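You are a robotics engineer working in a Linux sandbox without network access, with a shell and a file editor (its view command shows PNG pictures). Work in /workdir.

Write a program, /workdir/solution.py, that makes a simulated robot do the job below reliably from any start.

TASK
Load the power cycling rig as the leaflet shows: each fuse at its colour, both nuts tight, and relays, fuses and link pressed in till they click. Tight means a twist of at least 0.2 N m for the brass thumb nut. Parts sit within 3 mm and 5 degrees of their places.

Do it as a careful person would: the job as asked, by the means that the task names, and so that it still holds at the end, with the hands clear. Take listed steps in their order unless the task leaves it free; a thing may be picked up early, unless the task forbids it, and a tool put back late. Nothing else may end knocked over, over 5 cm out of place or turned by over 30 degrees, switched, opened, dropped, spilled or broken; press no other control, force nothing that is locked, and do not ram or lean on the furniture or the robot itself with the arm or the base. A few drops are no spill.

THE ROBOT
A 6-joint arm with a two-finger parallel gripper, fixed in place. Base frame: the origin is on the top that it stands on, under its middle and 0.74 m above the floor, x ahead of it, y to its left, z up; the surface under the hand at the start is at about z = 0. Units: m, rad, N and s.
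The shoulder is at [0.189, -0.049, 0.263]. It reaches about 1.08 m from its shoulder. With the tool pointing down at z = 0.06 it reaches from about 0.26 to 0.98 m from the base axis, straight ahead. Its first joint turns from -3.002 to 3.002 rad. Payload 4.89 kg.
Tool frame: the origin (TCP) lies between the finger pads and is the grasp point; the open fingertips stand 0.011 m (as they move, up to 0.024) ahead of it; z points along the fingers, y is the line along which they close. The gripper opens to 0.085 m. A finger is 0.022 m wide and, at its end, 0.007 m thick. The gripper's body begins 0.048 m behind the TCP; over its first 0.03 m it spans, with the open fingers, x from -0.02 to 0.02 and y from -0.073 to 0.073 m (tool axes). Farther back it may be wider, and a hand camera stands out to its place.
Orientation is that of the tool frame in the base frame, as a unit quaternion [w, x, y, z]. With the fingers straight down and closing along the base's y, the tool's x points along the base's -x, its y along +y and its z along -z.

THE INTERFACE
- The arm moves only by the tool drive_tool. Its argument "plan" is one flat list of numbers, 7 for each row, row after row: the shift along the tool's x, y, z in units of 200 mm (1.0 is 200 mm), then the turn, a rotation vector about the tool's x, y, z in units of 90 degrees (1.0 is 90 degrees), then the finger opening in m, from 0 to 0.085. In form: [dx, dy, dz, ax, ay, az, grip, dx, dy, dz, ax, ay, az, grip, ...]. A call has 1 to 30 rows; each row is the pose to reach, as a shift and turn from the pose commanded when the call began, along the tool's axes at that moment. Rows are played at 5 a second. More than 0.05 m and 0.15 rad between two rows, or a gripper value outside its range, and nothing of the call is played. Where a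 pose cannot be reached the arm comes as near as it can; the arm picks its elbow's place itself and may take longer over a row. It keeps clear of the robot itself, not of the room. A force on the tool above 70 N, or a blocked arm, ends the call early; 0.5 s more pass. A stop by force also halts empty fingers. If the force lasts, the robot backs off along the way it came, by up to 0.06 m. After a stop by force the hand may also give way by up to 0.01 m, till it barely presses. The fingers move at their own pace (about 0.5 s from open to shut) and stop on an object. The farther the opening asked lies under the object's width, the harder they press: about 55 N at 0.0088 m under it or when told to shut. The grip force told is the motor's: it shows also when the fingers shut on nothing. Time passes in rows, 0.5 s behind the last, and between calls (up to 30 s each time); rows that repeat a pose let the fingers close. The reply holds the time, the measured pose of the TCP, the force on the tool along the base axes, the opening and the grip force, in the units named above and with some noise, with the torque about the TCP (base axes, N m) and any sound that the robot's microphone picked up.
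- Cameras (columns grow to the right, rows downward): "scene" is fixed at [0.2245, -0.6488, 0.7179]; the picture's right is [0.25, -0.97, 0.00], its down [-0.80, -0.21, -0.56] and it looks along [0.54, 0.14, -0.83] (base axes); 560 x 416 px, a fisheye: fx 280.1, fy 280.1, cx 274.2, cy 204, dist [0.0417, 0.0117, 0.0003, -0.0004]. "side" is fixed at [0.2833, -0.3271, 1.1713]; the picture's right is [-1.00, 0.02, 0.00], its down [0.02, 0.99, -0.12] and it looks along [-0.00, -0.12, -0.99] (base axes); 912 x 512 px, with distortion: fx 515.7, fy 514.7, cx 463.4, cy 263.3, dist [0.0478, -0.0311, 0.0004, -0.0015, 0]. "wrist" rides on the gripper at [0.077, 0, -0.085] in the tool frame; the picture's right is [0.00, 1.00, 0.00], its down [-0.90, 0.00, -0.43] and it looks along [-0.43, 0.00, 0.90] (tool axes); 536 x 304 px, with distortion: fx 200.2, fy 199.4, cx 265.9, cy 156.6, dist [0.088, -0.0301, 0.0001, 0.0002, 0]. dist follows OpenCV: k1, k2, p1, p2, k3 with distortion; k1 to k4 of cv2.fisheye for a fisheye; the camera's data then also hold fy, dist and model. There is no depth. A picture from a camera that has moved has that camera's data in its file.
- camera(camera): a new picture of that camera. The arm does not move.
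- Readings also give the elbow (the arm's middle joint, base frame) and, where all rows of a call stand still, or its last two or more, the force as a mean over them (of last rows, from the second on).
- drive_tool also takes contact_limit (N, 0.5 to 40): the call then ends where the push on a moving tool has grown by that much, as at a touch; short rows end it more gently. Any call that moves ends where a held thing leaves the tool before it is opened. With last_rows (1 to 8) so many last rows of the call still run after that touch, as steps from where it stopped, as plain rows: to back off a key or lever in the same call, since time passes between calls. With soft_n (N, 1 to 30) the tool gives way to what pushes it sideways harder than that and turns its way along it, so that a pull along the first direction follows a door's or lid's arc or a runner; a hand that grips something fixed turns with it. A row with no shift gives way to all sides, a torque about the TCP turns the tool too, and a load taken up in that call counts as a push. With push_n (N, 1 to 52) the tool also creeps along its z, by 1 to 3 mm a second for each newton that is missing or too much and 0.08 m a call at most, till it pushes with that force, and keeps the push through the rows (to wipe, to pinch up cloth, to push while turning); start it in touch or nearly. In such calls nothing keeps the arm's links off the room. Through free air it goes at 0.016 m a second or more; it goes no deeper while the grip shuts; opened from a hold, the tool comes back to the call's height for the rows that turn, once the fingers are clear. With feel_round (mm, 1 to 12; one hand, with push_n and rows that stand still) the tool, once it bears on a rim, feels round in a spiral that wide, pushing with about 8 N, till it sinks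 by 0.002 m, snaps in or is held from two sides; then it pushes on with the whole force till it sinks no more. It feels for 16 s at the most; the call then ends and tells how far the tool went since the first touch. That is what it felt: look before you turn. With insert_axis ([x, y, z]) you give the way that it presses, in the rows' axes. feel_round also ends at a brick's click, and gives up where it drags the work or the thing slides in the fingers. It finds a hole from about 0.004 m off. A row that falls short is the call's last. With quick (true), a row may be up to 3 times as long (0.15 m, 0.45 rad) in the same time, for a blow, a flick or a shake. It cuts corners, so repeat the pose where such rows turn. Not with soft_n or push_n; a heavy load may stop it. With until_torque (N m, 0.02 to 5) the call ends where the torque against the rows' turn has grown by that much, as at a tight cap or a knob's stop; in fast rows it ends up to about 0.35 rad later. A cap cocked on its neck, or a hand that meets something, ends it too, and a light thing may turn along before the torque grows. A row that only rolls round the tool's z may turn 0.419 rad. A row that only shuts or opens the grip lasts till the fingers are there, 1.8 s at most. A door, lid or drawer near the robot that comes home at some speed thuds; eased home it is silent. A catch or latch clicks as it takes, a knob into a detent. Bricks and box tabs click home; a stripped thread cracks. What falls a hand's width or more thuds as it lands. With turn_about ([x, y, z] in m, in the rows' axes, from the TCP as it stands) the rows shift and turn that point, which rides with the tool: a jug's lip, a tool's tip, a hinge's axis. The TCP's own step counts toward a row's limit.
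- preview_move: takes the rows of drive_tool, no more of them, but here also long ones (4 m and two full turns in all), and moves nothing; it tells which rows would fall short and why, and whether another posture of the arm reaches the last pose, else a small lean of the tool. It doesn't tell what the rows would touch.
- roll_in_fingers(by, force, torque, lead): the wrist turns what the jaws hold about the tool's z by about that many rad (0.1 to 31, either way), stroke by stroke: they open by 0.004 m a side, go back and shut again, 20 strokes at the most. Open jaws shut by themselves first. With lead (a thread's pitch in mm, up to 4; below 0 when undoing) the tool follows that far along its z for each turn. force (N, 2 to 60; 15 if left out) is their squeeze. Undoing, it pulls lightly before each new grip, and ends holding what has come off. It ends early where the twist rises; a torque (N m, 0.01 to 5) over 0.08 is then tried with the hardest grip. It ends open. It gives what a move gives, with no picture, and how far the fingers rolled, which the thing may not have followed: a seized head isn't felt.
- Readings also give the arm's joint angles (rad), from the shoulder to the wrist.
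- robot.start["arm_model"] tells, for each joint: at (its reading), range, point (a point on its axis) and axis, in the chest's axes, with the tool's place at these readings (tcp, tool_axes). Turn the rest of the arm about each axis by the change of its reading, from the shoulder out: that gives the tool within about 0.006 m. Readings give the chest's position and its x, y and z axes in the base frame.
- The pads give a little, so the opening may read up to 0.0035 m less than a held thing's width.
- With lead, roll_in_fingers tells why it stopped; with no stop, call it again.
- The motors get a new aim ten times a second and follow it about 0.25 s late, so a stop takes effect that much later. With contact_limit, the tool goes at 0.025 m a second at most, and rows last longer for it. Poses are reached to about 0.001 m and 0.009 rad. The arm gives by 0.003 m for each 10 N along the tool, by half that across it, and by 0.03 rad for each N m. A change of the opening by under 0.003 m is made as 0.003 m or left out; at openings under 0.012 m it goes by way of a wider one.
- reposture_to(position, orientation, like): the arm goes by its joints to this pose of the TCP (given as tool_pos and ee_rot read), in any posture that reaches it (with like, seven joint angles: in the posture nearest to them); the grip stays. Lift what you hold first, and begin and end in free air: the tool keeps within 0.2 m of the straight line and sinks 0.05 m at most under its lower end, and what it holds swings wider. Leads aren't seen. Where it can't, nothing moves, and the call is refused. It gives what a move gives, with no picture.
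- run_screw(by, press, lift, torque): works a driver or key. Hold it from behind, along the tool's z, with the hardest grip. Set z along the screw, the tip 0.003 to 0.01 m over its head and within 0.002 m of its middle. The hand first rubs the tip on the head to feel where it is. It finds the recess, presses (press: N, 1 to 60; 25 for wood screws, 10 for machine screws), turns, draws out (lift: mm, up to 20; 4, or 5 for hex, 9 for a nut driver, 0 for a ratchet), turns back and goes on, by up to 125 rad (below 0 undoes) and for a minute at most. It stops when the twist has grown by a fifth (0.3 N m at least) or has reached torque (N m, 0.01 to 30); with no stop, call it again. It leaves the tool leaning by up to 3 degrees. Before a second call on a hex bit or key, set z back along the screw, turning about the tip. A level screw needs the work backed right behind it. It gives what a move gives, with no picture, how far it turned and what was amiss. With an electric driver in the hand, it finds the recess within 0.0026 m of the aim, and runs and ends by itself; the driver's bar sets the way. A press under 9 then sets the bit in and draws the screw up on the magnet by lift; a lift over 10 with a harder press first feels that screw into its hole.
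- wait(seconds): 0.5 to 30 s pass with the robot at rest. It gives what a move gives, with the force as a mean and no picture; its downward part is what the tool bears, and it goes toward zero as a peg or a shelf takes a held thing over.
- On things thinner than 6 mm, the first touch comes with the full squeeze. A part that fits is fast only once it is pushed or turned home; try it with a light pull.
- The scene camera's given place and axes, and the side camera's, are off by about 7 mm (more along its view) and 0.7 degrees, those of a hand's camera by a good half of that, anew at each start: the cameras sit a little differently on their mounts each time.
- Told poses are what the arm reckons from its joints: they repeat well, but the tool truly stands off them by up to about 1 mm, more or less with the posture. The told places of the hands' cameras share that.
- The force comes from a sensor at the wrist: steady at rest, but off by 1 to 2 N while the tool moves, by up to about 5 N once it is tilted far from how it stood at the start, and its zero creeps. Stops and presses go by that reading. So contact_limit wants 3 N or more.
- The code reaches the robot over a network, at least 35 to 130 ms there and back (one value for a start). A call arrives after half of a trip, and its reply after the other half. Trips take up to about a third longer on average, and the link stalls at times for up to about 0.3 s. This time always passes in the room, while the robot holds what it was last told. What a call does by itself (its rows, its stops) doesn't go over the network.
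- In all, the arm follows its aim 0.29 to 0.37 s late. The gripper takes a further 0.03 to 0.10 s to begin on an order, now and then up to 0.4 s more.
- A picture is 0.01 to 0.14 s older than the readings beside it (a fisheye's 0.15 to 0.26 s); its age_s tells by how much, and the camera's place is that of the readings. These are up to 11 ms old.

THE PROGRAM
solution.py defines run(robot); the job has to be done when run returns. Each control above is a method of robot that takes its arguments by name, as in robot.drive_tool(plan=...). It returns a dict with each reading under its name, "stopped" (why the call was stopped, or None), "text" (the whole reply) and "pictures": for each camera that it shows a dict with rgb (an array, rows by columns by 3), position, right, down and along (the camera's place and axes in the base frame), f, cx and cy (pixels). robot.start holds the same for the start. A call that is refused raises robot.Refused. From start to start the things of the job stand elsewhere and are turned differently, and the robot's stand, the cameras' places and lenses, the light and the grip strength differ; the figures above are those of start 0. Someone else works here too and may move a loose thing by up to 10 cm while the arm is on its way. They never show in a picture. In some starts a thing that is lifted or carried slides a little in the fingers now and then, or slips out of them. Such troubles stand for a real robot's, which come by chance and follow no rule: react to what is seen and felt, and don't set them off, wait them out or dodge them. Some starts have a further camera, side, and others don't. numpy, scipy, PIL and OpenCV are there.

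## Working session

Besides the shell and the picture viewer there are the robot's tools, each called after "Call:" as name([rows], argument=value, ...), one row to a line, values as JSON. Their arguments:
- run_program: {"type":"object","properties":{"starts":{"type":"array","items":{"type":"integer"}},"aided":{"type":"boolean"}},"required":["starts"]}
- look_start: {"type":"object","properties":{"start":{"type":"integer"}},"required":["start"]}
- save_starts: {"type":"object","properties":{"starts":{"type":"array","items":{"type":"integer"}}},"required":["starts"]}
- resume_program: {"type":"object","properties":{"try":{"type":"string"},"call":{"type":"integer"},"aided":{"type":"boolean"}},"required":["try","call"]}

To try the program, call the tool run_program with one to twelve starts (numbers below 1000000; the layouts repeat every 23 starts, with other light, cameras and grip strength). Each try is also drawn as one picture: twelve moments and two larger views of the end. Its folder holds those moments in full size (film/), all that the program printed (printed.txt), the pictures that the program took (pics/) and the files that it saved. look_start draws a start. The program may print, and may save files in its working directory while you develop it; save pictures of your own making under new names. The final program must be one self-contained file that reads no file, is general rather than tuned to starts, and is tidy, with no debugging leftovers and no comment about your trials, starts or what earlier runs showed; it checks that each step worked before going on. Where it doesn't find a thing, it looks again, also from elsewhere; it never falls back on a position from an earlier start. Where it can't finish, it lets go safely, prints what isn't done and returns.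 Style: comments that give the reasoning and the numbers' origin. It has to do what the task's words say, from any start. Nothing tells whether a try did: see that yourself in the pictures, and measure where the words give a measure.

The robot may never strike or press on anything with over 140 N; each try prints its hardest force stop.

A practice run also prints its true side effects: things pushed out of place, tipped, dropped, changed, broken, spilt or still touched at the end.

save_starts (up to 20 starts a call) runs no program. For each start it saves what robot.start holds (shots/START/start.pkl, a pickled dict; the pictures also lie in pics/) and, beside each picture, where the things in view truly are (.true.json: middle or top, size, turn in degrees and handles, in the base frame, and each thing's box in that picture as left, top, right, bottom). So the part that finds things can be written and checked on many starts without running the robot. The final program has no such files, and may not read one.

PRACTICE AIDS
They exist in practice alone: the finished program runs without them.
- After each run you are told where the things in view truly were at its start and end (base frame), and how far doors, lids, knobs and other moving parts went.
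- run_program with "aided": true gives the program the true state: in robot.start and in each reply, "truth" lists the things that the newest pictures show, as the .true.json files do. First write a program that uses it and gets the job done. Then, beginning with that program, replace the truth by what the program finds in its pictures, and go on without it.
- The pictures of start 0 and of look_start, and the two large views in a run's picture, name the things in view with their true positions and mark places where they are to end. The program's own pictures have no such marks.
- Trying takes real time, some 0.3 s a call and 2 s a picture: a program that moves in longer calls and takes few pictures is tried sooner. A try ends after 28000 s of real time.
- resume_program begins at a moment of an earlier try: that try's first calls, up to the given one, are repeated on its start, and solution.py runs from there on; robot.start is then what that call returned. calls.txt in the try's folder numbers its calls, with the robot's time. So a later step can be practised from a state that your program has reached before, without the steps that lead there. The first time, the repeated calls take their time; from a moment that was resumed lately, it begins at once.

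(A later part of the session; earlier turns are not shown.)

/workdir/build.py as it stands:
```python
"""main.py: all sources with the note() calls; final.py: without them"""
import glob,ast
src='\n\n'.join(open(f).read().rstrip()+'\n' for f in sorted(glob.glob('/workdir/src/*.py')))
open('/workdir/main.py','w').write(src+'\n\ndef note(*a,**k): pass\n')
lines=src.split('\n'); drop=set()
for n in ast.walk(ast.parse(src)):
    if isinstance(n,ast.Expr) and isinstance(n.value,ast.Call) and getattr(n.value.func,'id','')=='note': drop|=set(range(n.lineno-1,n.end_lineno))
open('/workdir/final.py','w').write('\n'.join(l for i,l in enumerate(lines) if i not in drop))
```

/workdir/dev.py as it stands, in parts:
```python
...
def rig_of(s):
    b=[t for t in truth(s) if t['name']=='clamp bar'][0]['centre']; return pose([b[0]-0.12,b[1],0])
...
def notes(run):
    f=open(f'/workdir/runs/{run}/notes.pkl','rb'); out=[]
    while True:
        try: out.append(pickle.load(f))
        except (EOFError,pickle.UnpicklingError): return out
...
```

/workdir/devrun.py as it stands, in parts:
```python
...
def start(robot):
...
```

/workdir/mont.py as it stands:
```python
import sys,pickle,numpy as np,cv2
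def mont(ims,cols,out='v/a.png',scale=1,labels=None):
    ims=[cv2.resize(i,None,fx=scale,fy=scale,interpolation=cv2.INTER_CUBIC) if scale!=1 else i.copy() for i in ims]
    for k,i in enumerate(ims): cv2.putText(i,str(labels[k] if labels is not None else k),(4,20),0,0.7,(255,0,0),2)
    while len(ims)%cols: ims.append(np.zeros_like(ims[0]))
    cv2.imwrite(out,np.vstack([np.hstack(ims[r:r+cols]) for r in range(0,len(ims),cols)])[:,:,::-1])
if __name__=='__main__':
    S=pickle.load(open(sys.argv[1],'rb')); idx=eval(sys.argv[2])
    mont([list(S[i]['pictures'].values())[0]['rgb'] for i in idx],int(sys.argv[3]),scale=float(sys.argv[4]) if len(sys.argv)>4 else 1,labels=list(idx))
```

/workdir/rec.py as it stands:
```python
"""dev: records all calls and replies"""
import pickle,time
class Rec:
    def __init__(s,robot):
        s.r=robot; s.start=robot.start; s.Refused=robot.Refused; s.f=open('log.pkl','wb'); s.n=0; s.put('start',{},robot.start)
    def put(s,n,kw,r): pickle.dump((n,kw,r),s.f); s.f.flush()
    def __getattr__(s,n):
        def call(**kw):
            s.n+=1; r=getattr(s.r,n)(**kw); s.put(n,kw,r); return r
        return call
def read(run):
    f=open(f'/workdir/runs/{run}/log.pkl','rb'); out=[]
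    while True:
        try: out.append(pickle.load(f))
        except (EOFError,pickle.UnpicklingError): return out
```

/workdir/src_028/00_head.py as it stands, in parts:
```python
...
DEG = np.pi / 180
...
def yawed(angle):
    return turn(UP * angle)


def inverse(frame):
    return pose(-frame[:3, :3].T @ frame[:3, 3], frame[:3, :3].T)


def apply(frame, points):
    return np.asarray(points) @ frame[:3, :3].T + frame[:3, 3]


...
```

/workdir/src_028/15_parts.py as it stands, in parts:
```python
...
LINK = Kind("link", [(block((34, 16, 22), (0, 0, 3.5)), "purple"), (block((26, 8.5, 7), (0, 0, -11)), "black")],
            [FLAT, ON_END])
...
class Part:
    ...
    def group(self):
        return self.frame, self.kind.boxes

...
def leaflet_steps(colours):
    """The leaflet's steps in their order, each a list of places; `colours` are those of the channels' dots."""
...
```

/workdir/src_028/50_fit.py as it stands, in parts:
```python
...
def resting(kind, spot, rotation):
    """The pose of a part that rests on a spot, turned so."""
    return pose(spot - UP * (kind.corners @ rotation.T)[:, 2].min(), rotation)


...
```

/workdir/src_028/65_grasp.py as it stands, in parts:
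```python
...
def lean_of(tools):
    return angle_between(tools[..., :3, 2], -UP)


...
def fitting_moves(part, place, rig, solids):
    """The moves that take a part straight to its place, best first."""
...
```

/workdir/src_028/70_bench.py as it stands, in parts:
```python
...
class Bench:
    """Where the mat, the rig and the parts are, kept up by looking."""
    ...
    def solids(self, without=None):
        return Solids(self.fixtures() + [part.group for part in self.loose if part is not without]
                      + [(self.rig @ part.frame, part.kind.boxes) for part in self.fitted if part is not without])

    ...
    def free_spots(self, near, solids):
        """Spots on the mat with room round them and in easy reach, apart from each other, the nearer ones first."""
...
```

```bash
cd /workdir && cat src/60_arm.py && cat t60.py && cat ed.py && cat show.sh && cat wrapper.py && ls runs | tail -40
```

```text
# ---------------------------------------------------------------- moving

class Trouble(Exception):
    """A step didn't go as planned; the caller looks again and tries anew."""


def back_clearance(tools, solids, cap):
    """Least gap between the solids and the back of the hand or the wrist's housings."""
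    wrist = solids.distance(joints(tools)[1]).min(-1) - WRIST_RADIUS
    return np.minimum(solids.clearance(tools, BACK_OF_HAND, cap), wrist)


def hand_clearance(tools, opening, solids, cap, held=()):
    """Least gap between the solids and the hand, the wrist and the boxes it holds ((frame, boxes) in the tool).

    Fingers that move on the way are given by both their openings."""
    fingers = np.concatenate([hand_boxes(width) for width in np.unique(opening)])
    gaps = np.minimum(solids.clearance(tools, fingers, cap), back_clearance(tools, solids, cap))
    return np.minimum(gaps, solids.clearance(tools @ held[0], held[1], cap)) if held else gaps


def raised(tool, rise):
    """A pose higher up. A nearly stretched arm can rise only by coming nearer."""
    stretched = joints(tool)[0][2] < 0.45
    return shifted(tool, rise * (UP - 0.5 * stretched * unit(tool[:3, 3] * [1, 1, 0])))


def routes(start, goal, opening, solids, held=()):
    """Lists of corner poses, lowest first, that lead clear of the solids and within the joints' ranges."""
    covered = Solids(solids.groups + [(pose(), BLANKET)])

    def sound(a, b, arc, things, margin):
        rows = rows_between(a, b, 0.02, 0.1, arc)
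        turns = np.abs(np.diff(joints(np.concatenate([[a], rows]))[0], axis=0))
        return (joint_room(rows).min() > min(0, joint_room(a)) and turns.max() < 0.5
                and hand_clearance(rows, opening, things, 0.02, held).min() >= margin)

    def ways_up(tool):
        """The pose and those above it that it can reach, with a finger's breadth of room all round."""
        room = hand_clearance(tool[None], opening, solids, 0.02, held)[0]
        for rise in (0, 0.015, 0.035, 0.06, 0.10, 0.15, 0.22):
            top = raised(tool, rise)
            if rise and not sound(tool, top, False, solids, min(room - 1 * MM, 1 * MM)):
                return
            if hand_clearance(top[None], opening, covered, 0.02, held)[0] >= 0.012:
                yield rise, top

    pairs = sorted(itertools.product(list(ways_up(start)), list(ways_up(goal))), key=lambda p: p[0][0] + p[1][0])
    for arc in (False, True):
        for (_, first), (_, second) in pairs:
            if sound(first, second, arc, covered, 0.012):
                yield [(first, False), (second, arc), (goal, False)]


class Arm:
    """Drives the robot by poses in the base frame and keeps its latest readings."""

    def __init__(self, robot):
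        self.robot, self.grip, self.heard = robot, FULL_OPENING, ""
        self.read(robot.start)
        self.camera = Camera(robot.start["pictures"]["wrist"], self.tool)

    def read(self, reply):
        w, x, y, z = reply["ee_rot"]
        self.tool = self.aim = pose(reply["tool_pos"], Rotation.from_quat([x, y, z, w]).as_matrix())
        self.opening, self.stopped = reply["opening"], reply.get("stopped") or ""
        self.force = np.array(reply.get("mean force", reply["ft_force"]))
        self.reply = reply
        self.heard += str(reply.get("heard", ""))

    def plan(self, rows, start):
        plan, last = [], np.zeros(3)
        for step in inverse(start) @ np.array(rows):
            # Past half a turn the rotation vector has to grow on, not jump to the other way round.
            rotvec = rotvec_of(step[:3, :3])
            last = min(rotvec, rotvec - 2 * np.pi * unit(rotvec), key=lambda way: np.linalg.norm(way - last))
            plan += [*step[:3, 3] / 0.2, *last / (90 * DEG), self.grip]
        return [float(value) for value in plan]

    def play(self, rows, **how):
        """Drives through the rows. The robot counts them from its commanded pose, of which `aim` is the estimate."""
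        start, rows = self.aim, list(rows)
        while rows:
            # A call holds 30 rows, and its rotation vectors must stay under half a turn.
            count = next((k for k, row in enumerate(rows[:30])
                          if np.linalg.norm(rotvec_of(start[:3, :3].T @ row[:3, :3])) > 2.9), 30)
            self.read(self.robot.drive_tool(plan=self.plan(rows[:count], start), **how))
            if self.empty:
                raise Trouble("there is no part in the fingers")
            if "out of reach" in self.reply["text"]:
                raise Trouble("a pose was out of reach")
            if "passed its limit" in self.stopped or "blocked" in self.stopped:
                raise Trouble("the hand met something")
            if self.stopped:
                return
            start, rows = rows[:count][-1], rows[count:]
        # The arm stops up to half a millimetre beside its command, to either side. A larger miss is the estimate's.
        miss = inverse(self.tool) @ start
        if np.linalg.norm(miss[:3, 3]) < 1.5 * MM:
            self.aim = nudged(self.tool, np.r_[miss[:3, 3], rotvec_of(miss[:3, :3])] / 2)

    @property
    def empty(self):
        """Whether the fingers, told to shut, have nothing between them; the thinnest part is 9 mm."""
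        return self.grip == 0 and (self.opening < 0.004 or "left the tool" in self.stopped)

    def reaches(self, rows):
        """Whether the robot's own preview passes the rows; it knows where the arm would meet itself."""
        picked = [rows[k] for k in np.unique(np.linspace(0, len(rows) - 1, 30).round().astype(int))]
        try:
            return "every row is in reach" in self.robot.preview_move(plan=self.plan(picked, self.tool))["text"]
        except self.robot.Refused:
            return False

    def way(self, start, goal, opening, solids, held=(), then=()):
        """Quick rows through free air to a pose, or None; `then` are poses that must be in reach after it."""
        step, turn_step = (0.05, 0.25) if held else (0.10, 0.33)
        for corners in itertools.islice(routes(start, goal, opening, solids, held), 0, 12, 4):
            rows = [start]
            for corner, arc in corners:
                # Quick rows cut corners, so each corner is given twice.
                if not np.allclose(corner, rows[-1]):
                    rows += [*rows_between(rows[-1], corner, step, turn_step, arc), corner]
            if self.reaches(rows[1:] + [goal, *then]):
                return rows[1:] + [goal]
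        return None

    def travel(self, goal, solids, held=(), then=()):
        """Goes to a pose through free air. False if there's no way."""
        rows = self.way(self.tool, goal, (self.opening, self.opening if held else self.grip), solids, held, then)
        if rows:
            self.play(rows, quick=True)
        return bool(rows)

    def slide(self, goal, step=0.02, **how):
        """A short straight move."""
        self.play([*rows_between(self.aim, goal, step)] + [goal] * (0 if how else 1), **how)

    def bear_down(self, lowest, most):
        """From rest in free air, lowers the hand towards a pose and presses, up to `most` N; after a click, 20.

        The arm gives under load, and not straight along it; the side force of that would wedge the part. So the push
        grows in stages, and the give is learnt and commanded against. Returns the height reached, and ends unloaded."""
        rest, self.heard = self.force, ""
        self.slide(lowest, contact_limit=5)
        give = np.eye(6, 3) * 0.3 * MM  # shift and turn for each newton, to begin with as told
        command, spot, force, borne = self.aim, lowest[:3, 3], np.zeros(3), 0
        for _ in range(20):
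            # A hand that is led farther aside than a lead-in is wide has tipped the part, and would drag the rig.
            led_aside = np.linalg.norm((spot - lowest[:3, 3])[:2]) > 3.5 * MM
            if borne == 2 or led_aside or self.tool[2, 3] < lowest[2, 3] + MM:
                break
            more = min(most - force[2], 8)
            step = give[:, 2] * max(force[2] + more, 8)
            self.aim, command = command, pose(np.r_[spot[:2] - step[:2], command[2, 3] - give[2, 2] * more],
                                              turn(-step[3:]) @ lowest[:3, :3])
            self.play([command] * 3)
            force = self.force - rest
            given = np.r_[(self.tool - command)[:3, 3], rotvec_of(self.tool[:3, :3] @ command[:3, :3].T)]
            # Under some 5 N the readings tell little, nor do they where a socket pulls the plug in.
            trust = (force[2] > 0) * force / (force @ force + 5 ** 2)
            give += np.outer(given - give @ force, trust)
            give[2, 2] = np.clip(give[2, 2], 0.12 * MM, 0.45 * MM)
            spot = spot + (self.tool[:3, 3] - spot) * (force @ trust)
            most = min(most, 20) if self.clicked else most  # the click may come some way above the seat
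            borne = (borne + 1) * (force[2] > most - 3)
            note("stage", (self.tool - lowest)[:3, 3] / MM - [0, 0, 8], force, self.heard, give[:, 2] / MM * 10)
        height, self.aim = self.tool[2, 3], command
        self.play([self.tool] * 2)
        return height

    @property
    def clicked(self):
        return "snap" in self.heard

    def roll(self, angle):
        """Turns a nut in the fingers, following its thread. Returns how far, and whether it ended tight."""
        self.read(self.robot.roll_in_fingers(by=max(angle, 0.5), force=15, torque=NUT_TWIST, lead=NUT_PITCH / MM))
        self.grip = self.opening
        return self.reply.get("fingers rolled", 0), "rose to the torque" in self.stopped

        self.grip = opening
        self.play([self.aim] * 2)

    def look(self):
        picture = self.robot.camera(camera="wrist")["pictures"]["wrist"]
        return View(self.camera, picture, self.tool[:3, 3], self.opening)
from dev import *
# how many ways of the hand suit each place, for each layout's rig
def job(s):
    class A: pass
    b=Bench(A()); b.mat=b.rig=rig_of(s); out='%2d %s'%(s,b.rig[:2,3].round(2))
    for step in leaflet_steps(['orange','yellow','red','green']):
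        out+=' |'
        for pl in step:
            S=b.solids(); ways=set(); best=-9
            for k,goal in enumerate(b.rig@pl.frame@pl.kind.twins):
                there=goal@WAYS
                g=grasps_for(pl.kind,(lean_of(there)<pl.steepest)&(np.abs(there[:,2,1])<0.1)&(there[:,2,0]>-0.12))
                g=rated(g[g['worth']>FIRM],goal,S); ways|={(k,w) for w in g['way']}
            out+=' %d'%len(ways); b.fitted.append(Part(pl.kind,pl.frame))
    return out
if __name__=='__main__':
    import multiprocessing as mp
    seen={}
    for s in range(23): seen.setdefault(tuple(rig_of(s)[:2,3].round(2)),s)
    with mp.Pool(2) as p: print('\n'.join(p.map(job,[seen[k] for k in sorted(seen)],1)))
def sub(p,*pairs):
    p='/workdir/src/'+p+('' if p.endswith('.py') else '.py'); s=open(p).read()
    for a,b in pairs:
        assert a in s,(p,a)
        s=s.replace(a,b)
    open(p,'w').write(s)
def between(p,a,b,new):
    p='/workdir/src/'+p+('' if p.endswith('.py') else '.py'); s=open(p).read(); i=s.index(a); j=s.index(b,i) if b else len(s)
    open(p,'w').write(s[:i]+new+s[j:])
grep -v -e pregrasp -e ' grip ' -e ' follow ' -e ' stage ' runs/$1/notes.txt | cut -d' ' -f1,4- | sed 's/stopped in row//; s/: the force on the tool.*//; s/channel //; s/the twist at the wrist rose.*//' | cut -c1-110 | awk -v a=${2:-0} -v b=${3:-99999} '$1>=a && $1<=b' | awk '{if($2=="close"||$2=="TROUBLE"||$2=="survey"||$2=="inspect")printf "\n"; else printf " | "; printf "%s",$0} END{print ""}'
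import sys
sys.path.insert(0, '/workdir')
from devrun import run
023_start62
023_start63
023_start64
023_start65
023_start66
023_start69
023_start70
023_start71
023_start74
024_start100
024_start101
024_start103
024_start104
024_start82
024_start85
024_start88
024_start89
024_start90
024_start93
024_start97
024_start99
025_start97
026_start97
027_start103
027_start97
028_start115
028_start117
028_start118
028_start119
028_start120
028_start121
028_start125
028_start129
028_start130
028_start132
028_start133
028_start137
029_start130
030_start130
031_start130
```

```bash
cd /workdir && cat src/70_bench.py && cat dev.py | head -60
```

```text
# ---------------------------------------------------------------- what is known about the bench

# Wide views from above everything on the table (x, y of the TCP), the front right first.
OVERVIEWS = [(0.40, -0.46), (0.62, -0.46), (0.10, -0.65), (0.55, -0.10), (0.50, 0.30)]
OVERVIEW_HEIGHT = 0.35
# Two rows of views, 0.23 m up, show each spot on and round the mat four times or more: x, yaw, pitch, ys.
# The second pair of rows is for looking again from elsewhere.
SURVEYS = [[(0.0, 180, 12, np.linspace(0.32, -0.32, 5)), (0.21, 180, 25, np.linspace(-0.38, 0.38, 6))],
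           [(-0.02, 90, 15, np.linspace(0.44, -0.36, 7)), (0.17, 270, 15, np.linspace(-0.44, 0.36, 7))]]
# Fits of parts that are there have a merit of 0.7 to 1.2, or 0.6 if overexposed; those of ghosts stay under 0.55.
LEAST_MERIT, SURE_MERIT = 0.6, 0.9


def tool_for_camera(position, rotation):
    return pose(position - rotation @ CAMERA[:3, 3], rotation)


def tool_facing(point, rotation, distance):
    """Where a hand that is turned so sees a point from a distance, above the fingers in the picture."""
    return tool_for_camera(point - distance * rotation @ CAMERA[:3, :3] @ unit(np.array([0, -0.25, 1])), rotation)


def set_apart(parts, taken):
    """The parts that overlap neither what is taken nor an earlier one of them."""
    kept = []
    for part in parts:
        if not part.overlaps(taken + [other.group for other in kept]):
            kept.append(part)
    return kept


class Bench:
    """Where the mat, the rig and the parts are, kept up by looking."""

    def __init__(self, arm):
        self.arm, self.mat, self.rig = arm, None, None
        self.surveys, self.colours = 0, None  # the colours are those of the channels' dots
        self.loose, self.fitted = [], []  # the first in the base frame, the second in the rig's
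        self.random = np.random.default_rng(0)
        self.setbacks = 0  # since a part last went in; the more there are, the more is tried

    def fixtures(self):
        return [(self.mat, GROUND), (self.mat, HOLDERS), (self.mat @ LEAFLET_FOOT, LEAFLET), (self.mat, PEGBOARD),
                (pose(), ROBOT_STAND), (self.rig, BOARD + POCKETS + STUDS + SOCKETS)]

    def solids(self, without=None):
        return Solids(self.fixtures() + [part.group for part in self.loose if part is not without]
                      + [(self.rig @ part.frame, part.kind.boxes) for part in self.fitted if part is not without])

    def painted(self, view):
        view.maps = paint_maps(view, self.mat, self.rig)
        return view

    def ground_grid(self, middle, half_x, half_y):
        """Points 4 mm apart on the table, the mat or the board round a spot."""
        grid = plane_grid(pose(middle * [1, 1, 0], self.mat[:3, :3]), np.arange(-half_x, half_x, 0.004),
                          np.arange(-half_y, half_y, 0.004), 0)
        for top, solid in ((MAT_TOP, (self.mat, GROUND)), (BOARD_TOP, (self.rig, BOARD))):
            grid[Solids([solid]).distance(grid * [1, 1, 0] + UP * (top - MM)) < 0, 2] = top
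        return grid

    def fits_of(self, kind, count, views, grid, known, expected):
        """Fits for up to so many parts of a kind over a grid, and some for what only looks like one.

        `known` are the parts that are accounted for, `expected` those that were seen there before."""
        placed = [(self.rig @ part.frame, part.kind.boxes) for part in self.fitted]
        ground = Solids([(self.mat, GROUND), (self.rig, BOARD + POCKETS)] + placed)
        fixed, out_of_bounds = Solids(self.fixtures() + placed), Solids([(self.mat, OUT_OF_BOUNDS)])
        fits = [best_fit(kind, [part.frame], views, fixed.near(part.frame[:3, 3], 0.2))
                for part in expected if part.kind is kind]
        # One that fell may have landed in a place.
        for place in itertools.chain(*leaflet_steps(self.colours)):
            frame, showing = self.rig @ place.frame, views_of_spot(views, apply(self.rig, place.frame[:3, 3]))
            if place.kind is kind and len(showing) > 1 and not Part(kind, frame).overlaps(placed):
                fits.append(fitted_part(kind, frame, showing, fixed.near(frame[:3, 3], 0.2)))
        for paint in kind.wide_paints:
            alike = [part.group for part in known if paint in part.kind.wide_paints]
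            # White also shows on the fuses' blades and in glare, so it gets more tries.
            last = len(fits) + count + (12 if paint == "white" else 4) + len(alike)
            for spot in spots_of(paint, views, grid, Solids(alike + out_of_bounds.groups)):
                showing = views_of_spot(views, spot + 0.01 * UP)
                sure = Solids([part.group for part in fits if part.merit > SURE_MERIT])
                if (len(fits) < last and len(showing) > 1
                        and sure.distance(spot + UP * np.array([[0.006], [0.014], [0.024]])).min() > 2 * MM):
                    rough = search_pose(kind, spot, showing, ground.near(spot, 0.2), self.random)
                    found = best_fit(kind, rough, showing, fixed.near(spot, 0.2))
                    if out_of_bounds.distance(found.frame[:3, 3]) > 0:
                        fits.append(found)
            if len(set_apart([part for part in fits if part.merit > SURE_MERIT], placed)) >= count:
                break
        return fits

    def parts_in(self, views, grid, expected=()):
        """The loose parts that the views show over a grid, the surest first."""
        known = [Part(part.kind, self.rig @ part.frame) for part in self.fitted]
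        missing = collections.Counter(KIT) - collections.Counter(part.kind for part in self.fitted)
        fits, ground = [], Solids([(self.mat, GROUND), (self.rig, BOARD)])
        for kind, count in missing.items():
            sure = [part for part in fits if part.merit > SURE_MERIT]
            fits += self.fits_of(kind, count, views, grid, known + sure, expected)
        for part in fits:
            # Ghosts, as of the mat's edge, tend to lie sunk in the ground.
            part.merit += 0.04 * min(ground.clearance(part.frame[None], part.kind.boxes, 0)[0] / MM + 2, 0)
        least_merit = LEAST_MERIT - 0.03 * min(self.setbacks, 4)
        for part in sorted(fits, key=lambda part: -part.merit):
            taken = [other.group for other in known]
            rests = Solids(self.fixtures() + taken).clearance(part.frame[None], part.kind.boxes, 0.01)[0] < 0.006
            if part.merit > least_merit and missing[part.kind] and rests and not part.overlaps(taken):
                known.append(part)
                missing[part.kind] -= 1
        return known[len(self.fitted):]

    def look_from(self, tool):
        """A view from this pose, or from one nearer to the middle of the arm's range. None if neither works."""
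        inwards = unit(tool[:3, 3] * [1, 1, 0]) * np.sign(0.5 - np.hypot(*tool[:2, 3]))
        nearby = [shifted(tool, inwards * far) for far in np.arange(0, 0.3, 0.03)]
        for tool in [tool for tool in nearby if joint_room(tool) > 0.08][:3]:
            if self.arm.travel(tool, self.solids()):
                return self.arm.look()
        return None

    def overview(self, x, y):
        """The board's rough pose from a wide view. One cut off by the picture's edge is looked at again from above."""
        arm = self.arm
        table = Solids([(pose([0, 0, OVERVIEW_HEIGHT - 0.07]), GROUND[:1])])  # all that may stand on it
        arm.slide(shifted(arm.tool, UP * max(0, OVERVIEW_HEIGHT - arm.tool[2, 3])), 0.045)
        for _ in range(3):
            if not arm.travel(pose([x, y, OVERVIEW_HEIGHT], facing_down(np.pi, 20 * DEG)), table):
                return None
            view = arm.look()
            board = find_board(view)
            if board is None or sample(view.free, view.project(apply(board, corners_of(BOARD[0])))).all():
                return board
            x, y = board[:2, 3] + [0.1, 0]
        return None

    def find_rig(self):
        """Fits the rig's place, and at first the camera's mount, to views from four sides; returns those views.

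        It is looked for where it last was, and then from above."""
        first, last = self.mat is None, self.rig
        for rough in itertools.chain([last], (self.overview(x, y) for x, y in OVERVIEWS)):
            if rough is None:
                continue
            self.rig, self.mat = rough, rough if first else self.mat
            middle = apply(rough, VIAS.mean(0))
            pan = joints(pose(middle + 0.1 * UP, facing_down(np.pi)))[0][0]
            views = []
            for yaw, pitch, roll in np.array([(315, 5, 15), (225, -12, 0), (135, 25, -15), (45, -5, 0)]) * DEG:
                views.append(self.look_from(tool_facing(middle, facing_down(pan + yaw, pitch, roll), 0.18)))
            views = [view for view in views if view]
            if len(views) < 3:
                continue
            rig = calibrate(self.arm.camera, views, rough) if first else find_again(views, rough)
            if rig is not None:
                self.rig, self.mat = rig, rig if first else self.mat
                return views
        self.rig, self.mat = last, None if first else self.mat
        raise Trouble("the rig wasn't found")

    def look_round(self):
        """Finds the rig, and the loose parts on it, on the mat and on the table. Each time it looks wider."""
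        self.arm.grip = FULL_OPENING
        close, wider = self.find_rig(), min(self.surveys, 4) * 0.02
        wide = [self.look_from(tool_for_camera(apply(self.mat, [x, y * (1 + 2 * wider), 0.23 + wider / 2]),
                                               self.mat[:3, :3] @ facing_down(yaw * DEG, pitch * DEG)))
                for x, yaw, pitch, ys in SURVEYS[self.surveys % 2] for y in ys]
        views = close + [view for view in wide if view]
        self.rig = refine_mount(self.arm.camera, views, self.rig)
        if not self.surveys:
            self.mat, self.arm.camera.white = self.rig, mat_colour(views[len(close):], self.rig)
            self.colours = dot_colours(close, self.rig)
        self.surveys += 1
        grid = self.ground_grid(apply(self.mat, [0.07, 0, 0]), 0.2 + 1.5 * wider, 0.52 + 1.5 * wider)
        self.loose = self.parts_in([self.painted(view) for view in views], grid)
        note("survey", len(self.loose), len(self.fitted), keep=views)

    def follow(self, view):
        """Updates the rig's pose from a view. False if too little of it shows."""
        rig = follow_rig(view, self.rig)
        note("follow", None if rig is None else (inverse(self.rig) @ rig)[:3, 3] / MM)
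        self.rig = self.rig if rig is None else rig
        return rig is not None

    def views_round(self, points, count=3):
        """Close views of some points, from directions well apart. The poses are the best of many drawn by chance."""
        solids, middle, drawn = self.solids(), points.mean(0), 800
        self.arm.grip = FULL_OPENING
        rotations = np.array([facing_down(*angles) for angles in
                              self.random.uniform([0, -30, -25], [360, 40, 25], (drawn, 3)) * DEG])
        # The points' middle is to show in the picture's upper half, clear of the fingers.
        in_camera = self.random.uniform([-0.4, -0.5, 1], [0.4, 0, 1], (drawn, 3))
        sights = np.einsum("nij,nj->ni", rotations @ CAMERA[:3, :3], unit(in_camera))
        distances = self.random.uniform(0.14, 0.32, drawn)
        eyes = middle - sights * distances[:, None]
        tools = np.array([tool_for_camera(*placed) for placed in zip(eyes, rotations)])
        right, down, along = np.einsum("nji,npj->inp", rotations @ CAMERA[:3, :3], points - eyes[:, None])
        zenith = angle_between(sights, -UP)
        good = ((np.abs(right) < 1.1 * along) & (down > -0.65 * along) & (down < 0.15 * along)).all(1)
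        good &= (joint_room(tools) > 0.12) & (zenith < 55 * DEG)
        good[good] = hand_clearance(tools[good], FULL_OPENING, solids, 0.05) > 0.045
        fixed = Solids(self.fixtures()).near(middle, 0.2)
        top = np.r_[middle[:2], points[:, 2].max()]
        good[good] = [not fixed.hide(top[None], eye)[0] for eye in eyes[good]]
        views, spread = [], np.full(drawn, 50 * DEG)
        for _ in range(3 * count):
            way = np.abs(joints(tools)[0] - joints(self.arm.tool)[0]).max(1)
            worth = spread - np.abs(zenith - 32 * DEG) / 2 - 3 * distances - 0.05 * way
            best = np.where(good, worth, -np.inf).argmax()
            if len(views) == count or not good[best]:
                break
            if self.arm.travel(tools[best], solids):
                views.append(self.painted(self.arm.look()))
                spread = np.minimum(spread, angle_between(sights, sights[best]))
            good &= np.linalg.norm(tools - tools[best], axis=(1, 2)) > 0.5
        if len(views) < 2:
            raise Trouble("the hand can't get a close view")
        return views

    def take_in(self, found, views):
        """Adds newly seen parts to the known ones. Of two in one spot, that stays which suits these views better."""
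        for new in found:
            rivals = [old for old in self.loose if old.overlaps([new.group])]
            near = Solids(self.fixtures()).near(new.frame[:3, 3], 0.2)
            # A part that shows only in part is better fitted from where it was known to be.
            again = [fitted_part(old.kind, old.frame, views, near) for old in rivals]
            best = max(again + [new], key=lambda part: part.merit - 0.05 * (part is new))
            self.loose = [old for old in self.loose if old not in rivals or not old.overlaps([best.group])] + [best]

    def look_closely(self, part):
        """A part as it lies now, and the views that show it."""
        for _ in range(3):
            spot, views = part.frame[:3, 3], self.views_round(apply(part.frame, part.kind.corners))
            self.loose = [other for other in self.loose if other is not part]
            for half in (0.05, 0.14):  # someone may have moved it by 0.1 m
                found = self.parts_in(views, self.ground_grid(spot, half, half), [part])
                self.take_in(found, views)
                same = [new for new in found if new.kind is part.kind and new in self.loose]
                if same:
                    break
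            else:
                break
            part = min(same, key=lambda new: np.linalg.norm(new.frame[:3, 3] - spot))
            if np.linalg.norm(part.frame[:3, 3] - spot) < 0.025:
                return part, views
        raise Trouble(f"the {part.kind.name} isn't where it was")

    def free_spots(self, near, solids):
        """Spots on the mat with room round them and in easy reach, apart from each other, the nearer ones first."""
        xs, ys = np.arange(-80, 165, 15) * MM, np.arange(-345, 346, 15) * MM  # a part's length inside the mat's edges
        spots = plane_grid(self.mat, xs, ys, MAT_TOP).reshape(-1, 3)
        others = Solids([group for group in solids.groups if group[1] is not GROUND])
        worth = (np.minimum(others.distance(spots + 0.01 * UP), 0.055) - 0.08 * np.linalg.norm(spots - near, axis=1)
                 - 0.5 * np.maximum(np.abs(np.linalg.norm((spots - SHOULDER)[:, :2], axis=1) - 0.6) - 0.22, 0))
        for _ in range(4):
            spot = spots[worth.argmax()]
            yield spot
            worth[np.linalg.norm(spots - spot, axis=1) < 0.08] = -1
import sys,pickle,time
sys.path.insert(0,'/workdir')
from main import *
from rect import truth
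np.set_printoptions(precision=4,suppress=True,linewidth=200)
def layout_of(robot):
    return int(np.argmin([np.linalg.norm(np.array(pickle.load(open(f'/workdir/shots/{s}/start.pkl','rb'))['tool_pos'])-robot.start['tool_pos']) for s in range(23)]))
def rig_of(s):
    b=[t for t in truth(s) if t['name']=='clamp bar'][0]['centre']; return pose([b[0]-0.12,b[1],0])
def tool_of(r):
    w,x,y,z=r['ee_rot']; return pose(r['tool_pos'],Rotation.from_quat([x,y,z,w]).as_matrix())
class Dev:
    def __init__(s,robot): s.r=robot; s.last=robot.start; s.g=0.085; s.shots=[]
    @property
    def T(s): return tool_of(s.last)
    def play(s,rows,g=None,**kw):
        s.g=s.g if g is None else g
        for k in range(0,len(rows),30):
            base=s.T if k==0 else rows[k-1]; plan=[]
            for T in rows[k:k+30]:
                D=inverse(base)@T; plan+=[*(D[:3,3]/0.2),*(rotvec_of(D[:3,:3])/(np.pi/2)),s.g]
            s.last=s.r.drive_tool(plan=[float(x) for x in plan],**kw)
            if s.last['stopped'] or 'out of reach' in s.last['text']:
                print('STOP',s.last['stopped'],[l for l in s.last['text'].split('\n') if 'reach' in l]); break
        return s.last
    def go(s,T,g=None,hold=0,step=0.045,tstep=0.14,**kw):
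        rows=list(straight_rows(s.T,T,step,tstep))
        if len(rows)>21: 
            s.play(rows[:20],g,**kw); rows=list(straight_rows(s.T,T,step,tstep))
        return s.play(rows+[T]*hold,g,**kw)
    def shot(s,tag=None,cam='wrist'):
        r=s.r.camera(camera=cam); r['read']={k:v for k,v in s.last.items() if k!='pictures'}; r['tag']=tag; s.shots.append(r); return r
    def save(s): pickle.dump(s.shots,open('shots.pkl','wb'))
    def say(s,t=''):
        r=s.last; print(t,r['time'],r['tool_pos'],'F',r['ft_force'],'M',r['wrist_torque'],'w',r['opening'],r['grip_force'],r['stopped'],{k:v for k,v in r.items() if k not in ('stopped','text','time','tool_pos','ee_rot','ft_force','mean force','wrist_torque','opening','grip_force','joint angles','elbow',"joints allow a turn about the tool's z of",'chest position','chest axes','pictures','truth')})
straight_rows=rows_between
CAM=pose([0.077,0,-0.0841],turn([0,-25.463*DEG,0])@yawed(90*DEG))
def within_reach(T):
    for k in range(60):
        if joint_room(T)>0.08: return T
        d=unit(T[:3,3]*[1,1,0]); T=shifted(T,d*0.01*(1 if np.hypot(*T[:2,3])<0.5 else -1))
    print('unreachable'); return T
from mont import mont
def load(path,cam=None):
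    S=pickle.load(open(f'/workdir/runs/{path}/shots.pkl','rb')); cam=cam or Camera(); V=[]
    for s in S:
        if 'wrist' not in s['pictures'] or 'read' not in s: continue
        r=s['read']; v=View(cam,s['pictures']['wrist'],np.array(r['tool_pos']),r['opening']); v.tag=s.get('tag'); V.append(v)
    return cam,V
def dots(im,uv,k=1,col=(255,0,0),r=1):
    for u in np.reshape(uv,(-1,2)):
        if abs(u).max()<3000: cv2.circle(im,tuple(np.round(((u+0.5)*k-0.5)*16).astype(int).tolist()),int(r*16),col,-1 if r<2 else 1,cv2.LINE_AA,4)
def big(v,k): return cv2.resize(v.rgb.astype(np.uint8),None,fx=k,fy=k,interpolation=cv2.INTER_CUBIC)
def loadcal(path,L):
    cam,V=load(path); cam.mount_error,rig=pickle.load(open(f'/workdir/cal{L}.pkl','rb')); return cam,V,rig
def ortho(v,F,z,x0,x1,y0,y1,res=0.2,step=10,gamma=0.7):
    uv=v.project(plane_grid(F,np.arange(x0,x1,res)*MM,np.arange(y0,y1,res)*MM,z*MM)).astype(np.float32)
    im=np.clip(cv2.remap(v.rgb,uv,None,cv2.INTER_CUBIC),0,255); im=(255*(im/255.)**gamma).astype(np.uint8)
    for x in np.arange(np.ceil(x0/step)*step,x1,step):
        r=int(round((x-x0)/res)); im[r,::5]=(255,0,0); cv2.putText(im,'%d'%x,(0,r-2),0,0.4,(255,0,255),1)
```

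```bash
cd /workdir && for r in runs/023_* runs/024_* runs/028_*; do if [ -f $r/notes.txt ]; then echo "$r: $(grep -e 'move the link' -e 'link doesn' $r/notes.txt | cut -d' ' -f4- | cut -c1-60 | tr '\n' '|')"; fi; done; ls runs/028_start132; sed -n 1,5p runs/028_start132/printed.txt
```

```text
runs/023_start59: 
runs/023_start60: move the link 9.15 34.3 55|
runs/023_start61: move the link 24.7 1.91 5|
runs/023_start62: 
runs/023_start63: move the link 9.03 35.1 55|TROUBLE the link doesn't go in |move the link 16.6 45.7 35|
runs/023_start64: move the link 24.8 0.481 0|
runs/023_start65: 
runs/023_start66: 
runs/023_start69: move the link 24.8 1.37 0|
runs/023_start70: 
runs/023_start71: move the link 10.4 39.4 50|move the link 22.8 24.9 65|
runs/023_start74: move the link 10.5 49.6 40|
calls.txt
film
film.png
pics
printed.txt
solution.py
Setback: the link doesn't go in.
Setback: the link doesn't go in.
Setback: the link doesn't go in.
The rig is loaded.
```

```bash
cd /workdir && cat > t72.py <<'EOF'
from dev import *
# best worth of a direct move for the link, lying on the mat in different ways, for each rig position
def job(s):
    class A: pass
    b=Bench(A()); b.mat=b.rig=rig_of(s); out='%2d %s'%(s,b.rig[:2,3].round(2))
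    steps=leaflet_steps(['orange','yellow','red','green'])
    for step in steps[:-1]:
        for pl in step: b.fitted.append(Part(pl.kind,pl.frame))
    pl=steps[-1][0]; S=b.solids()
    for near in ([0.12,0.1,0],[0.12,-0.25,0]):
      spot=next(b.free_spots(apply(b.rig,near),S))
      for nm,rest in (('flat',FLAT),('end',ON_END),('up',UPRIGHT)):
        out+='\n   %s %5s'%(apply(inverse(b.rig),spot)[:2].round(2),nm)
        for yaw in range(0,360,45):
            m=fitting_moves(Part(LINK,resting(LINK,spot,yawed(yaw*DEG)@rest)),pl,b.rig,S)
            out+=' %5.1f(%2d,%2d)'%(m[0].grasp['worth'],lean_of(m[0].start@m[0].grasp['tool'])/DEG,lean_of(m[0].goal@m[0].grasp['tool'])/DEG) if m else '      -     '
    return out
if __name__=='__main__':
    import multiprocessing as mp
    seen={}
    for s in range(23): seen.setdefault(tuple(rig_of(s)[:2,3].round(2)),s)
    print(len(seen))
    with mp.Pool(2) as p: print('\n'.join(p.map(job,[seen[k] for k in sorted(seen)][::2],1)))
EOF
export OMP_NUM_THREADS=1 OPENBLAS_NUM_THREADS=1; python3 build.py; time python3 t72.py; nproc
```

```text
12
10 [ 0.19 -0.54]
   [0.02 0.2 ]  flat      -       11.9(39,50)  12.9(44,45)  11.8(39,50)      -           -           -           -     
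   [0.02 0.2 ]   end  23.2(24,65)  22.3(24,65)      -           -       20.0(24,65)      -           -       23.2(24,65)
   [0.02 0.2 ]    up  26.0( 0, 0)  26.0( 0, 0)  26.1( 4, 4)  26.1( 4, 4)  26.0( 0, 0)  26.0( 0, 0)  26.1( 4, 4)  26.1( 4, 4)
   [ 0.12 -0.24]  flat      -           -       13.3(49,40)  14.4(49,40)  12.6(39,50)  11.7(35,54)  11.5(35,54)   9.9(35,54)
   [ 0.12 -0.24]   end  23.2(24,65)  23.2(24,65)  23.2(24,65)  23.2(24,65)  23.2(24,65)  23.2(24,65)      -           -     
   [ 0.12 -0.24]    up  26.4( 0, 0)  26.4( 0, 0)  26.4( 0, 0)  26.4( 0, 0)  26.4( 0, 0)  26.4( 0, 0)  26.4( 0, 0)  26.4( 0, 0)
20 [ 0.24 -0.54]
   [0.03 0.2 ]  flat      -       12.4(44,45)  15.6(44,45)  15.4(44,45)      -           -           -           -     
   [0.03 0.2 ]   end  23.2(24,65)  23.1(24,65)  21.4(24,65)      -           -           -       17.8(24,65)  23.2(24,65)
   [0.03 0.2 ]    up  26.4( 0, 0)  26.4( 0, 0)  26.4( 0, 0)  26.4( 0, 0)  26.4( 0, 0)  26.4( 0, 0)  26.4( 0, 0)  26.4( 0, 0)
   [ 0.1  -0.22]  flat      -           -       15.4(44,45)  15.8(44,45)  12.6(39,50)      -           -       11.0(35,54)
   [ 0.1  -0.22]   end  23.2(24,65)  23.2(24,65)  23.2(24,65)  23.2(24,65)  23.2(24,65)  23.2(24,65)      -           -     
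   [ 0.1  -0.22]    up  26.4( 0, 0)  26.4( 0, 0)  26.4( 0, 0)  26.4( 0, 0)  26.4( 0, 0)  26.4( 0, 0)  26.4( 0, 0)  26.4( 0, 0)
 0 [ 0.24 -0.44]
   [0.16 0.12]  flat  11.9(44,45)  10.8(44,45)  14.4(49,40)  14.2(49,40)  12.4(39,50)   8.8(35,54)  10.6(35,54)      -     
   [0.16 0.12]   end  23.2(24,65)  23.2(24,65)  23.2(24,65)  22.4(24,65)  23.1(24,65)  21.1(24,65)  23.2(24,65)  21.5(24,65)
   [0.16 0.12]    up  26.1( 0, 0)  26.1( 0, 0)  26.1( 0, 0)  26.1( 0, 0)  26.1( 0, 0)  26.1( 0, 0)  26.1( 0, 0)  26.1( 0, 0)
   [ 0.12 -0.26]  flat      -           -       14.4(49,40)  14.4(49,40)  12.6(39,50)  11.7(35,54)      -       12.9(44,45)
   [ 0.12 -0.26]   end  23.2(24,65)  23.2(24,65)  23.2(24,65)  23.2(24,65)  23.2(24,65)  23.2(24,65)  21.5(24,65)  23.2(24,65)
   [ 0.12 -0.26]    up  26.1( 0, 0)  26.1( 0, 0)  26.1( 0, 0)  26.1( 0, 0)  26.1( 0, 0)  26.1( 0, 0)  26.1( 0, 0)  26.1( 0, 0)
 6 [ 0.29 -0.54]
   [0.03 0.2 ]  flat      -       13.5(44,45)  16.4(44,45)  16.8(44,45)  10.2(35,54)      -           -           -     
   [0.03 0.2 ]   end  23.2(24,65)  23.2(24,65)  22.2(24,65)  19.1(29,60)      -           -       18.5(24,65)  22.7(24,65)
   [0.03 0.2 ]    up  26.4( 0, 0)  26.4( 0, 0)  26.4( 0, 0)  26.4( 0, 0)  26.4( 0, 0)  26.4( 0, 0)  26.4( 0, 0)  26.4( 0, 0)
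   [ 0.1  -0.21]  flat      -           -       13.7(44,45)  17.0(44,45)  12.6(39,50)      -           -       13.7(44,45)
   [ 0.1  -0.21]   end  23.2(24,65)  23.2(24,65)  23.2(24,65)  22.0(24,65)  23.2(24,65)  23.2(24,65)      -           -     
   [ 0.1  -0.21]    up  26.4( 0, 0)  26.4( 0, 0)  26.4( 0, 0)  26.4( 0, 0)  26.4( 0, 0)  26.4( 0, 0)  26.4( 0, 0)  26.4( 0, 0)
 9 [ 0.29 -0.44]
   [0.16 0.12]  flat  15.2(44,45)      -       15.7(44,45)  15.7(44,45)  14.7(44,45)   9.7(35,54)  11.2(35,54)      -     
   [0.16 0.12]   end  23.2(24,65)  23.2(24,65)  23.2(24,65)  23.2(24,65)  23.2(24,65)  21.1(24,65)  23.2(24,65)      -     
   [0.16 0.12]    up  26.4( 0, 0)  26.4( 0, 0)  26.4( 0, 0)  26.4( 0, 0)  26.4( 0, 0)  26.4( 0, 0)  26.4( 0, 0)  26.4( 0, 0)
   [ 0.12 -0.26]  flat      -           -       15.7(44,45)  15.7(44,45)  12.6(39,50)  11.2(35,54)      -       15.7(44,45)
   [ 0.12 -0.26]   end  23.2(24,65)  23.2(24,65)  23.2(24,65)  23.2(24,65)  23.2(24,65)  23.2(24,65)  21.9(24,65)  23.2(24,65)
   [ 0.12 -0.26]    up  26.4( 0, 0)  26.4( 0, 0)  26.4( 0, 0)  26.4( 0, 0)  26.4( 0, 0)  26.4( 0, 0)  26.4( 0, 0)  26.4( 0, 0)
 1 [ 0.34 -0.54]
   [0.03 0.2 ]  flat      -       16.7(35,54)  18.1(35,54)  18.1(35,54)  17.6(35,54)   9.5(39,50)      -           -     
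   [0.03 0.2 ]   end  23.2(24,65)  23.2(24,65)  23.0(24,65)  16.2(40,49)      -           -       19.1(24,65)  22.1(24,65)
   [0.03 0.2 ]    up  26.4( 0, 0)  26.4( 0, 0)  26.4( 0, 0)  26.4( 0, 0)  26.4( 0, 0)  26.4( 0, 0)  26.4( 0, 0)  26.4( 0, 0)
   [ 0.07 -0.2 ]  flat      -           -       18.1(35,54)  18.1(35,54)  11.2(30,59)      -           -       18.1(35,54)
   [ 0.07 -0.2 ]   end  23.2(24,65)  23.2(24,65)  23.0(24,65)      -       18.9(24,65)  23.2(24,65)      -           -     
   [ 0.07 -0.2 ]    up  26.4( 0, 0)  26.4( 0, 0)  26.4( 0, 0)  26.4( 0, 0)  26.4( 0, 0)  26.4( 0, 0)  26.4( 0, 0)  26.4( 0, 0)
1
real	2m37.760s
user	4m14.325s
sys	0m26.973s
```

```bash
cd /workdir && cat > t73.py <<'EOF'
import glob,re,collections
rows=collections.defaultdict(list)
for f in sorted(glob.glob('runs/0[12]*/notes.txt')):
    if int(f[5:8])<16: continue
    L=[l.split(' ',3)[3].strip() for l in open(f) if len(l.split(' ',3))>3]
    for i,l in enumerate(L):
        m=re.match(r"move (.*?) (-?[\d.]+) ([\d.e-]+) ([\d.e-]+)$",l)
        if not m or m.group(1)=='None': continue
        name=m.group(1); kind='link' if 'link' in name else 'relay' if 'relay' in name else 'fuse' if 'fuse' in name else None
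        if not kind: continue
        n=0; res='ok'
        for k in L[i+1:]:
            if k.startswith('pressed'): n+=1
            if k.startswith('TROUBLE'): res=k[8:40]; break
            if k.startswith(('close','inspect','move')): break
        rows[kind].append((float(m.group(2)),float(m.group(3)),float(m.group(4)),n,res,f[5:-10]))
for kind,r in rows.items():
    r.sort()
    if kind=='link':
        for x in r: print(x)
    for lo,hi in ((-9,5),(5,9),(9,11),(11,13),(13,16),(16,20),(20,40)):
        s=[x for x in r if lo<=x[0]<hi]
        print(kind,lo,hi,len(s),'first try',sum(x[3]==1 and x[4]=='ok' for x in s),'no go',sum('go in' in x[4] or 'slid' in x[4] for x in s),'other',sum(x[4]!='ok' and not('go in' in x[4] or 'slid' in x[4]) for x in s))
EOF
python3 t73.py
```

```text
relay -9 5 0 first try 0 no go 0 other 0
relay 5 9 2 first try 2 no go 0 other 0
relay 9 11 2 first try 1 no go 0 other 1
relay 11 13 7 first try 5 no go 1 other 1
relay 13 16 12 first try 10 no go 0 other 1
relay 16 20 64 first try 48 no go 0 other 7
relay 20 40 14 first try 12 no go 1 other 1
fuse -9 5 0 first try 0 no go 0 other 0
fuse 5 9 1 first try 0 no go 0 other 0
fuse 9 11 11 first try 10 no go 0 other 0
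fuse 11 13 40 first try 34 no go 0 other 3
fuse 13 16 12 first try 12 no go 0 other 0
fuse 16 20 3 first try 2 no go 1 other 0
fuse 20 40 18 first try 14 no go 0 other 1
(8.91, 30.9, 60.0, 1, 'ok', '027_start97')
(9.03, 35.1, 55.0, 1, "the link doesn't go in", '023_start63')
(9.15, 34.3, 55.0, 1, 'ok', '023_start60')
(10.4, 39.4, 50.0, 0, 'there is no part in the fingers ', '023_start71')
(10.5, 49.6, 40.0, 1, 'ok', '023_start74')
(10.6, 34.6, 55.0, 0, 'there is no part in the fingers', '022_start56')
(12.8, 47.7, 45.0, 0, 'the link has slid too far in the', '021_start48')
(14.1, 45.5, 45.0, 1, 'ok', '022_start52')
(16.0, 44.2, 45.0, 0, 'a pose was out of reach stopped ', '022_start52')
(16.3, 42.3, 40.0, 1, 'ok', '021_start48')
(16.4, 44.8, 45.0, 0, 'a pose was out of reach', '022_start52')
(16.4, 49.5, 35.0, 1, 'ok', '021_start47')
(16.6, 45.7, 35.0, 1, 'ok', '023_start63')
(17.0, 23.5, 65.0, 1, 'ok', '022_start56')
(18.1, 11.7, 55.0, 0, 'the arm has no way to carry the ', '017_start43')
(22.8, 24.9, 65.0, 1, 'ok', '023_start71')
(24.7, 1.91, 5.0, 1, 'ok', '023_start61')
(24.7, 5.02, 5.0, 1, 'ok', '022_start50')
(24.8, 0.481, 0.0, 1, 'ok', '023_start64')
(24.8, 1.37, 0.0, 1, 'ok', '023_start69')
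(24.9, 1.64, 0.0, 1, 'ok', '021_start46')
(25.0, 2.89, 5.0, 1, 'ok', '022_start49')
(25.1, 1.14, 0.0, 1, 'ok', '027_start103')
link -9 5 0 first try 0 no go 0 other 0
link 5 9 1 first try 1 no go 0 other 0
link 9 11 5 first try 2 no go 1 other 2
link 11 13 1 first try 0 no go 1 other 0
link 13 16 1 first try 1 no go 0 other 0
link 16 20 7 first try 4 no go 0 other 3
link 20 40 8 first try 8 no go 0 other 0
```

```bash
cd /workdir && sed -e "s/kind='link' if 'link' in name.*/kind=[w for w in ('module','sink','bar','nut') if w in name]; kind=kind and kind[0]/" -e "s/((-9,5),(5,9),(9,11),(11,13),(13,16),(16,20),(20,40))/((-9,5),(5,7),(7,9),(9,13),(13,40))/" t73.py > t74.py && python3 t74.py; cat t59.py | head -40; ls runs/028_start132/pics | wc -l; grep -n -e snap -e camera runs/028_start132/calls.txt | tail -5; tail -3 runs/028_start132/calls.txt | cut -c1-200
```

```text
module -9 5 0 first try 0 no go 0 other 0
module 5 7 0 first try 0 no go 0 other 0
module 7 9 0 first try 0 no go 0 other 0
module 9 13 0 first try 0 no go 0 other 0
module 13 40 123 first try 94 no go 0 other 15
sink -9 5 0 first try 0 no go 0 other 0
sink 5 7 0 first try 0 no go 0 other 0
sink 7 9 0 first try 0 no go 0 other 0
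sink 9 13 0 first try 0 no go 0 other 0
sink 13 40 124 first try 81 no go 2 other 31
bar -9 5 0 first try 0 no go 0 other 0
bar 5 7 0 first try 0 no go 0 other 0
bar 7 9 0 first try 0 no go 0 other 0
bar 9 13 0 first try 0 no go 0 other 0
bar 13 40 23 first try 19 no go 1 other 2
nut -9 5 0 first try 0 no go 0 other 0
nut 5 7 0 first try 0 no go 0 other 0
nut 7 9 0 first try 0 no go 0 other 0
nut 9 13 0 first try 0 no go 0 other 0
nut 13 40 40 first try 38 no go 0 other 0
from dev import *
R=Run('023_start64'); n=R.at(718,'close'); b=R.bench(n); p=part_of(n['keep'][0])
T=tool_of(R.L[724][2]); w=R.L[724][2]['opening']; S=b.solids(); S=Solids([g for g in S.groups if not np.allclose(g[0],p.frame)])
print('tool in rig',(inverse(b.rig)@T).round(3),w, 'part in tool',(inverse(T)@p.frame).round(3))
print('clear',[(k,round(Solids([g]).clearance(T[None],hand_boxes(w),0.02)[0]/MM,1)) for k,g in enumerate(S.groups[:5])], 'part',Solids([p.group]).clearance(T[None],hand_boxes(w),0.02)/MM)
print(R.L[724][2]['ft_force'],R.L[724][2]['wrist_torque'])
n2=[x for x in R.tagged('close') if x['args'][0]=='red fuse']; print([(x['call'],x['args'][2]) for x in n2])
stack([[crop(R.view(c),p,k=4,r=45) for c in [c for _,c in n['keep'][1]]+R.pics(719,725)]])
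466
1174:1174 1702.2 s camera
1177:1177 1705.4 s camera
1192:1192 1723.9 s camera
1195:1195 1726.5 s camera
1198:1198 1728.9 s camera
1198 1728.9 s camera
1199 1729.6 s preview_move
1200 1731.9 s drive_tool
```

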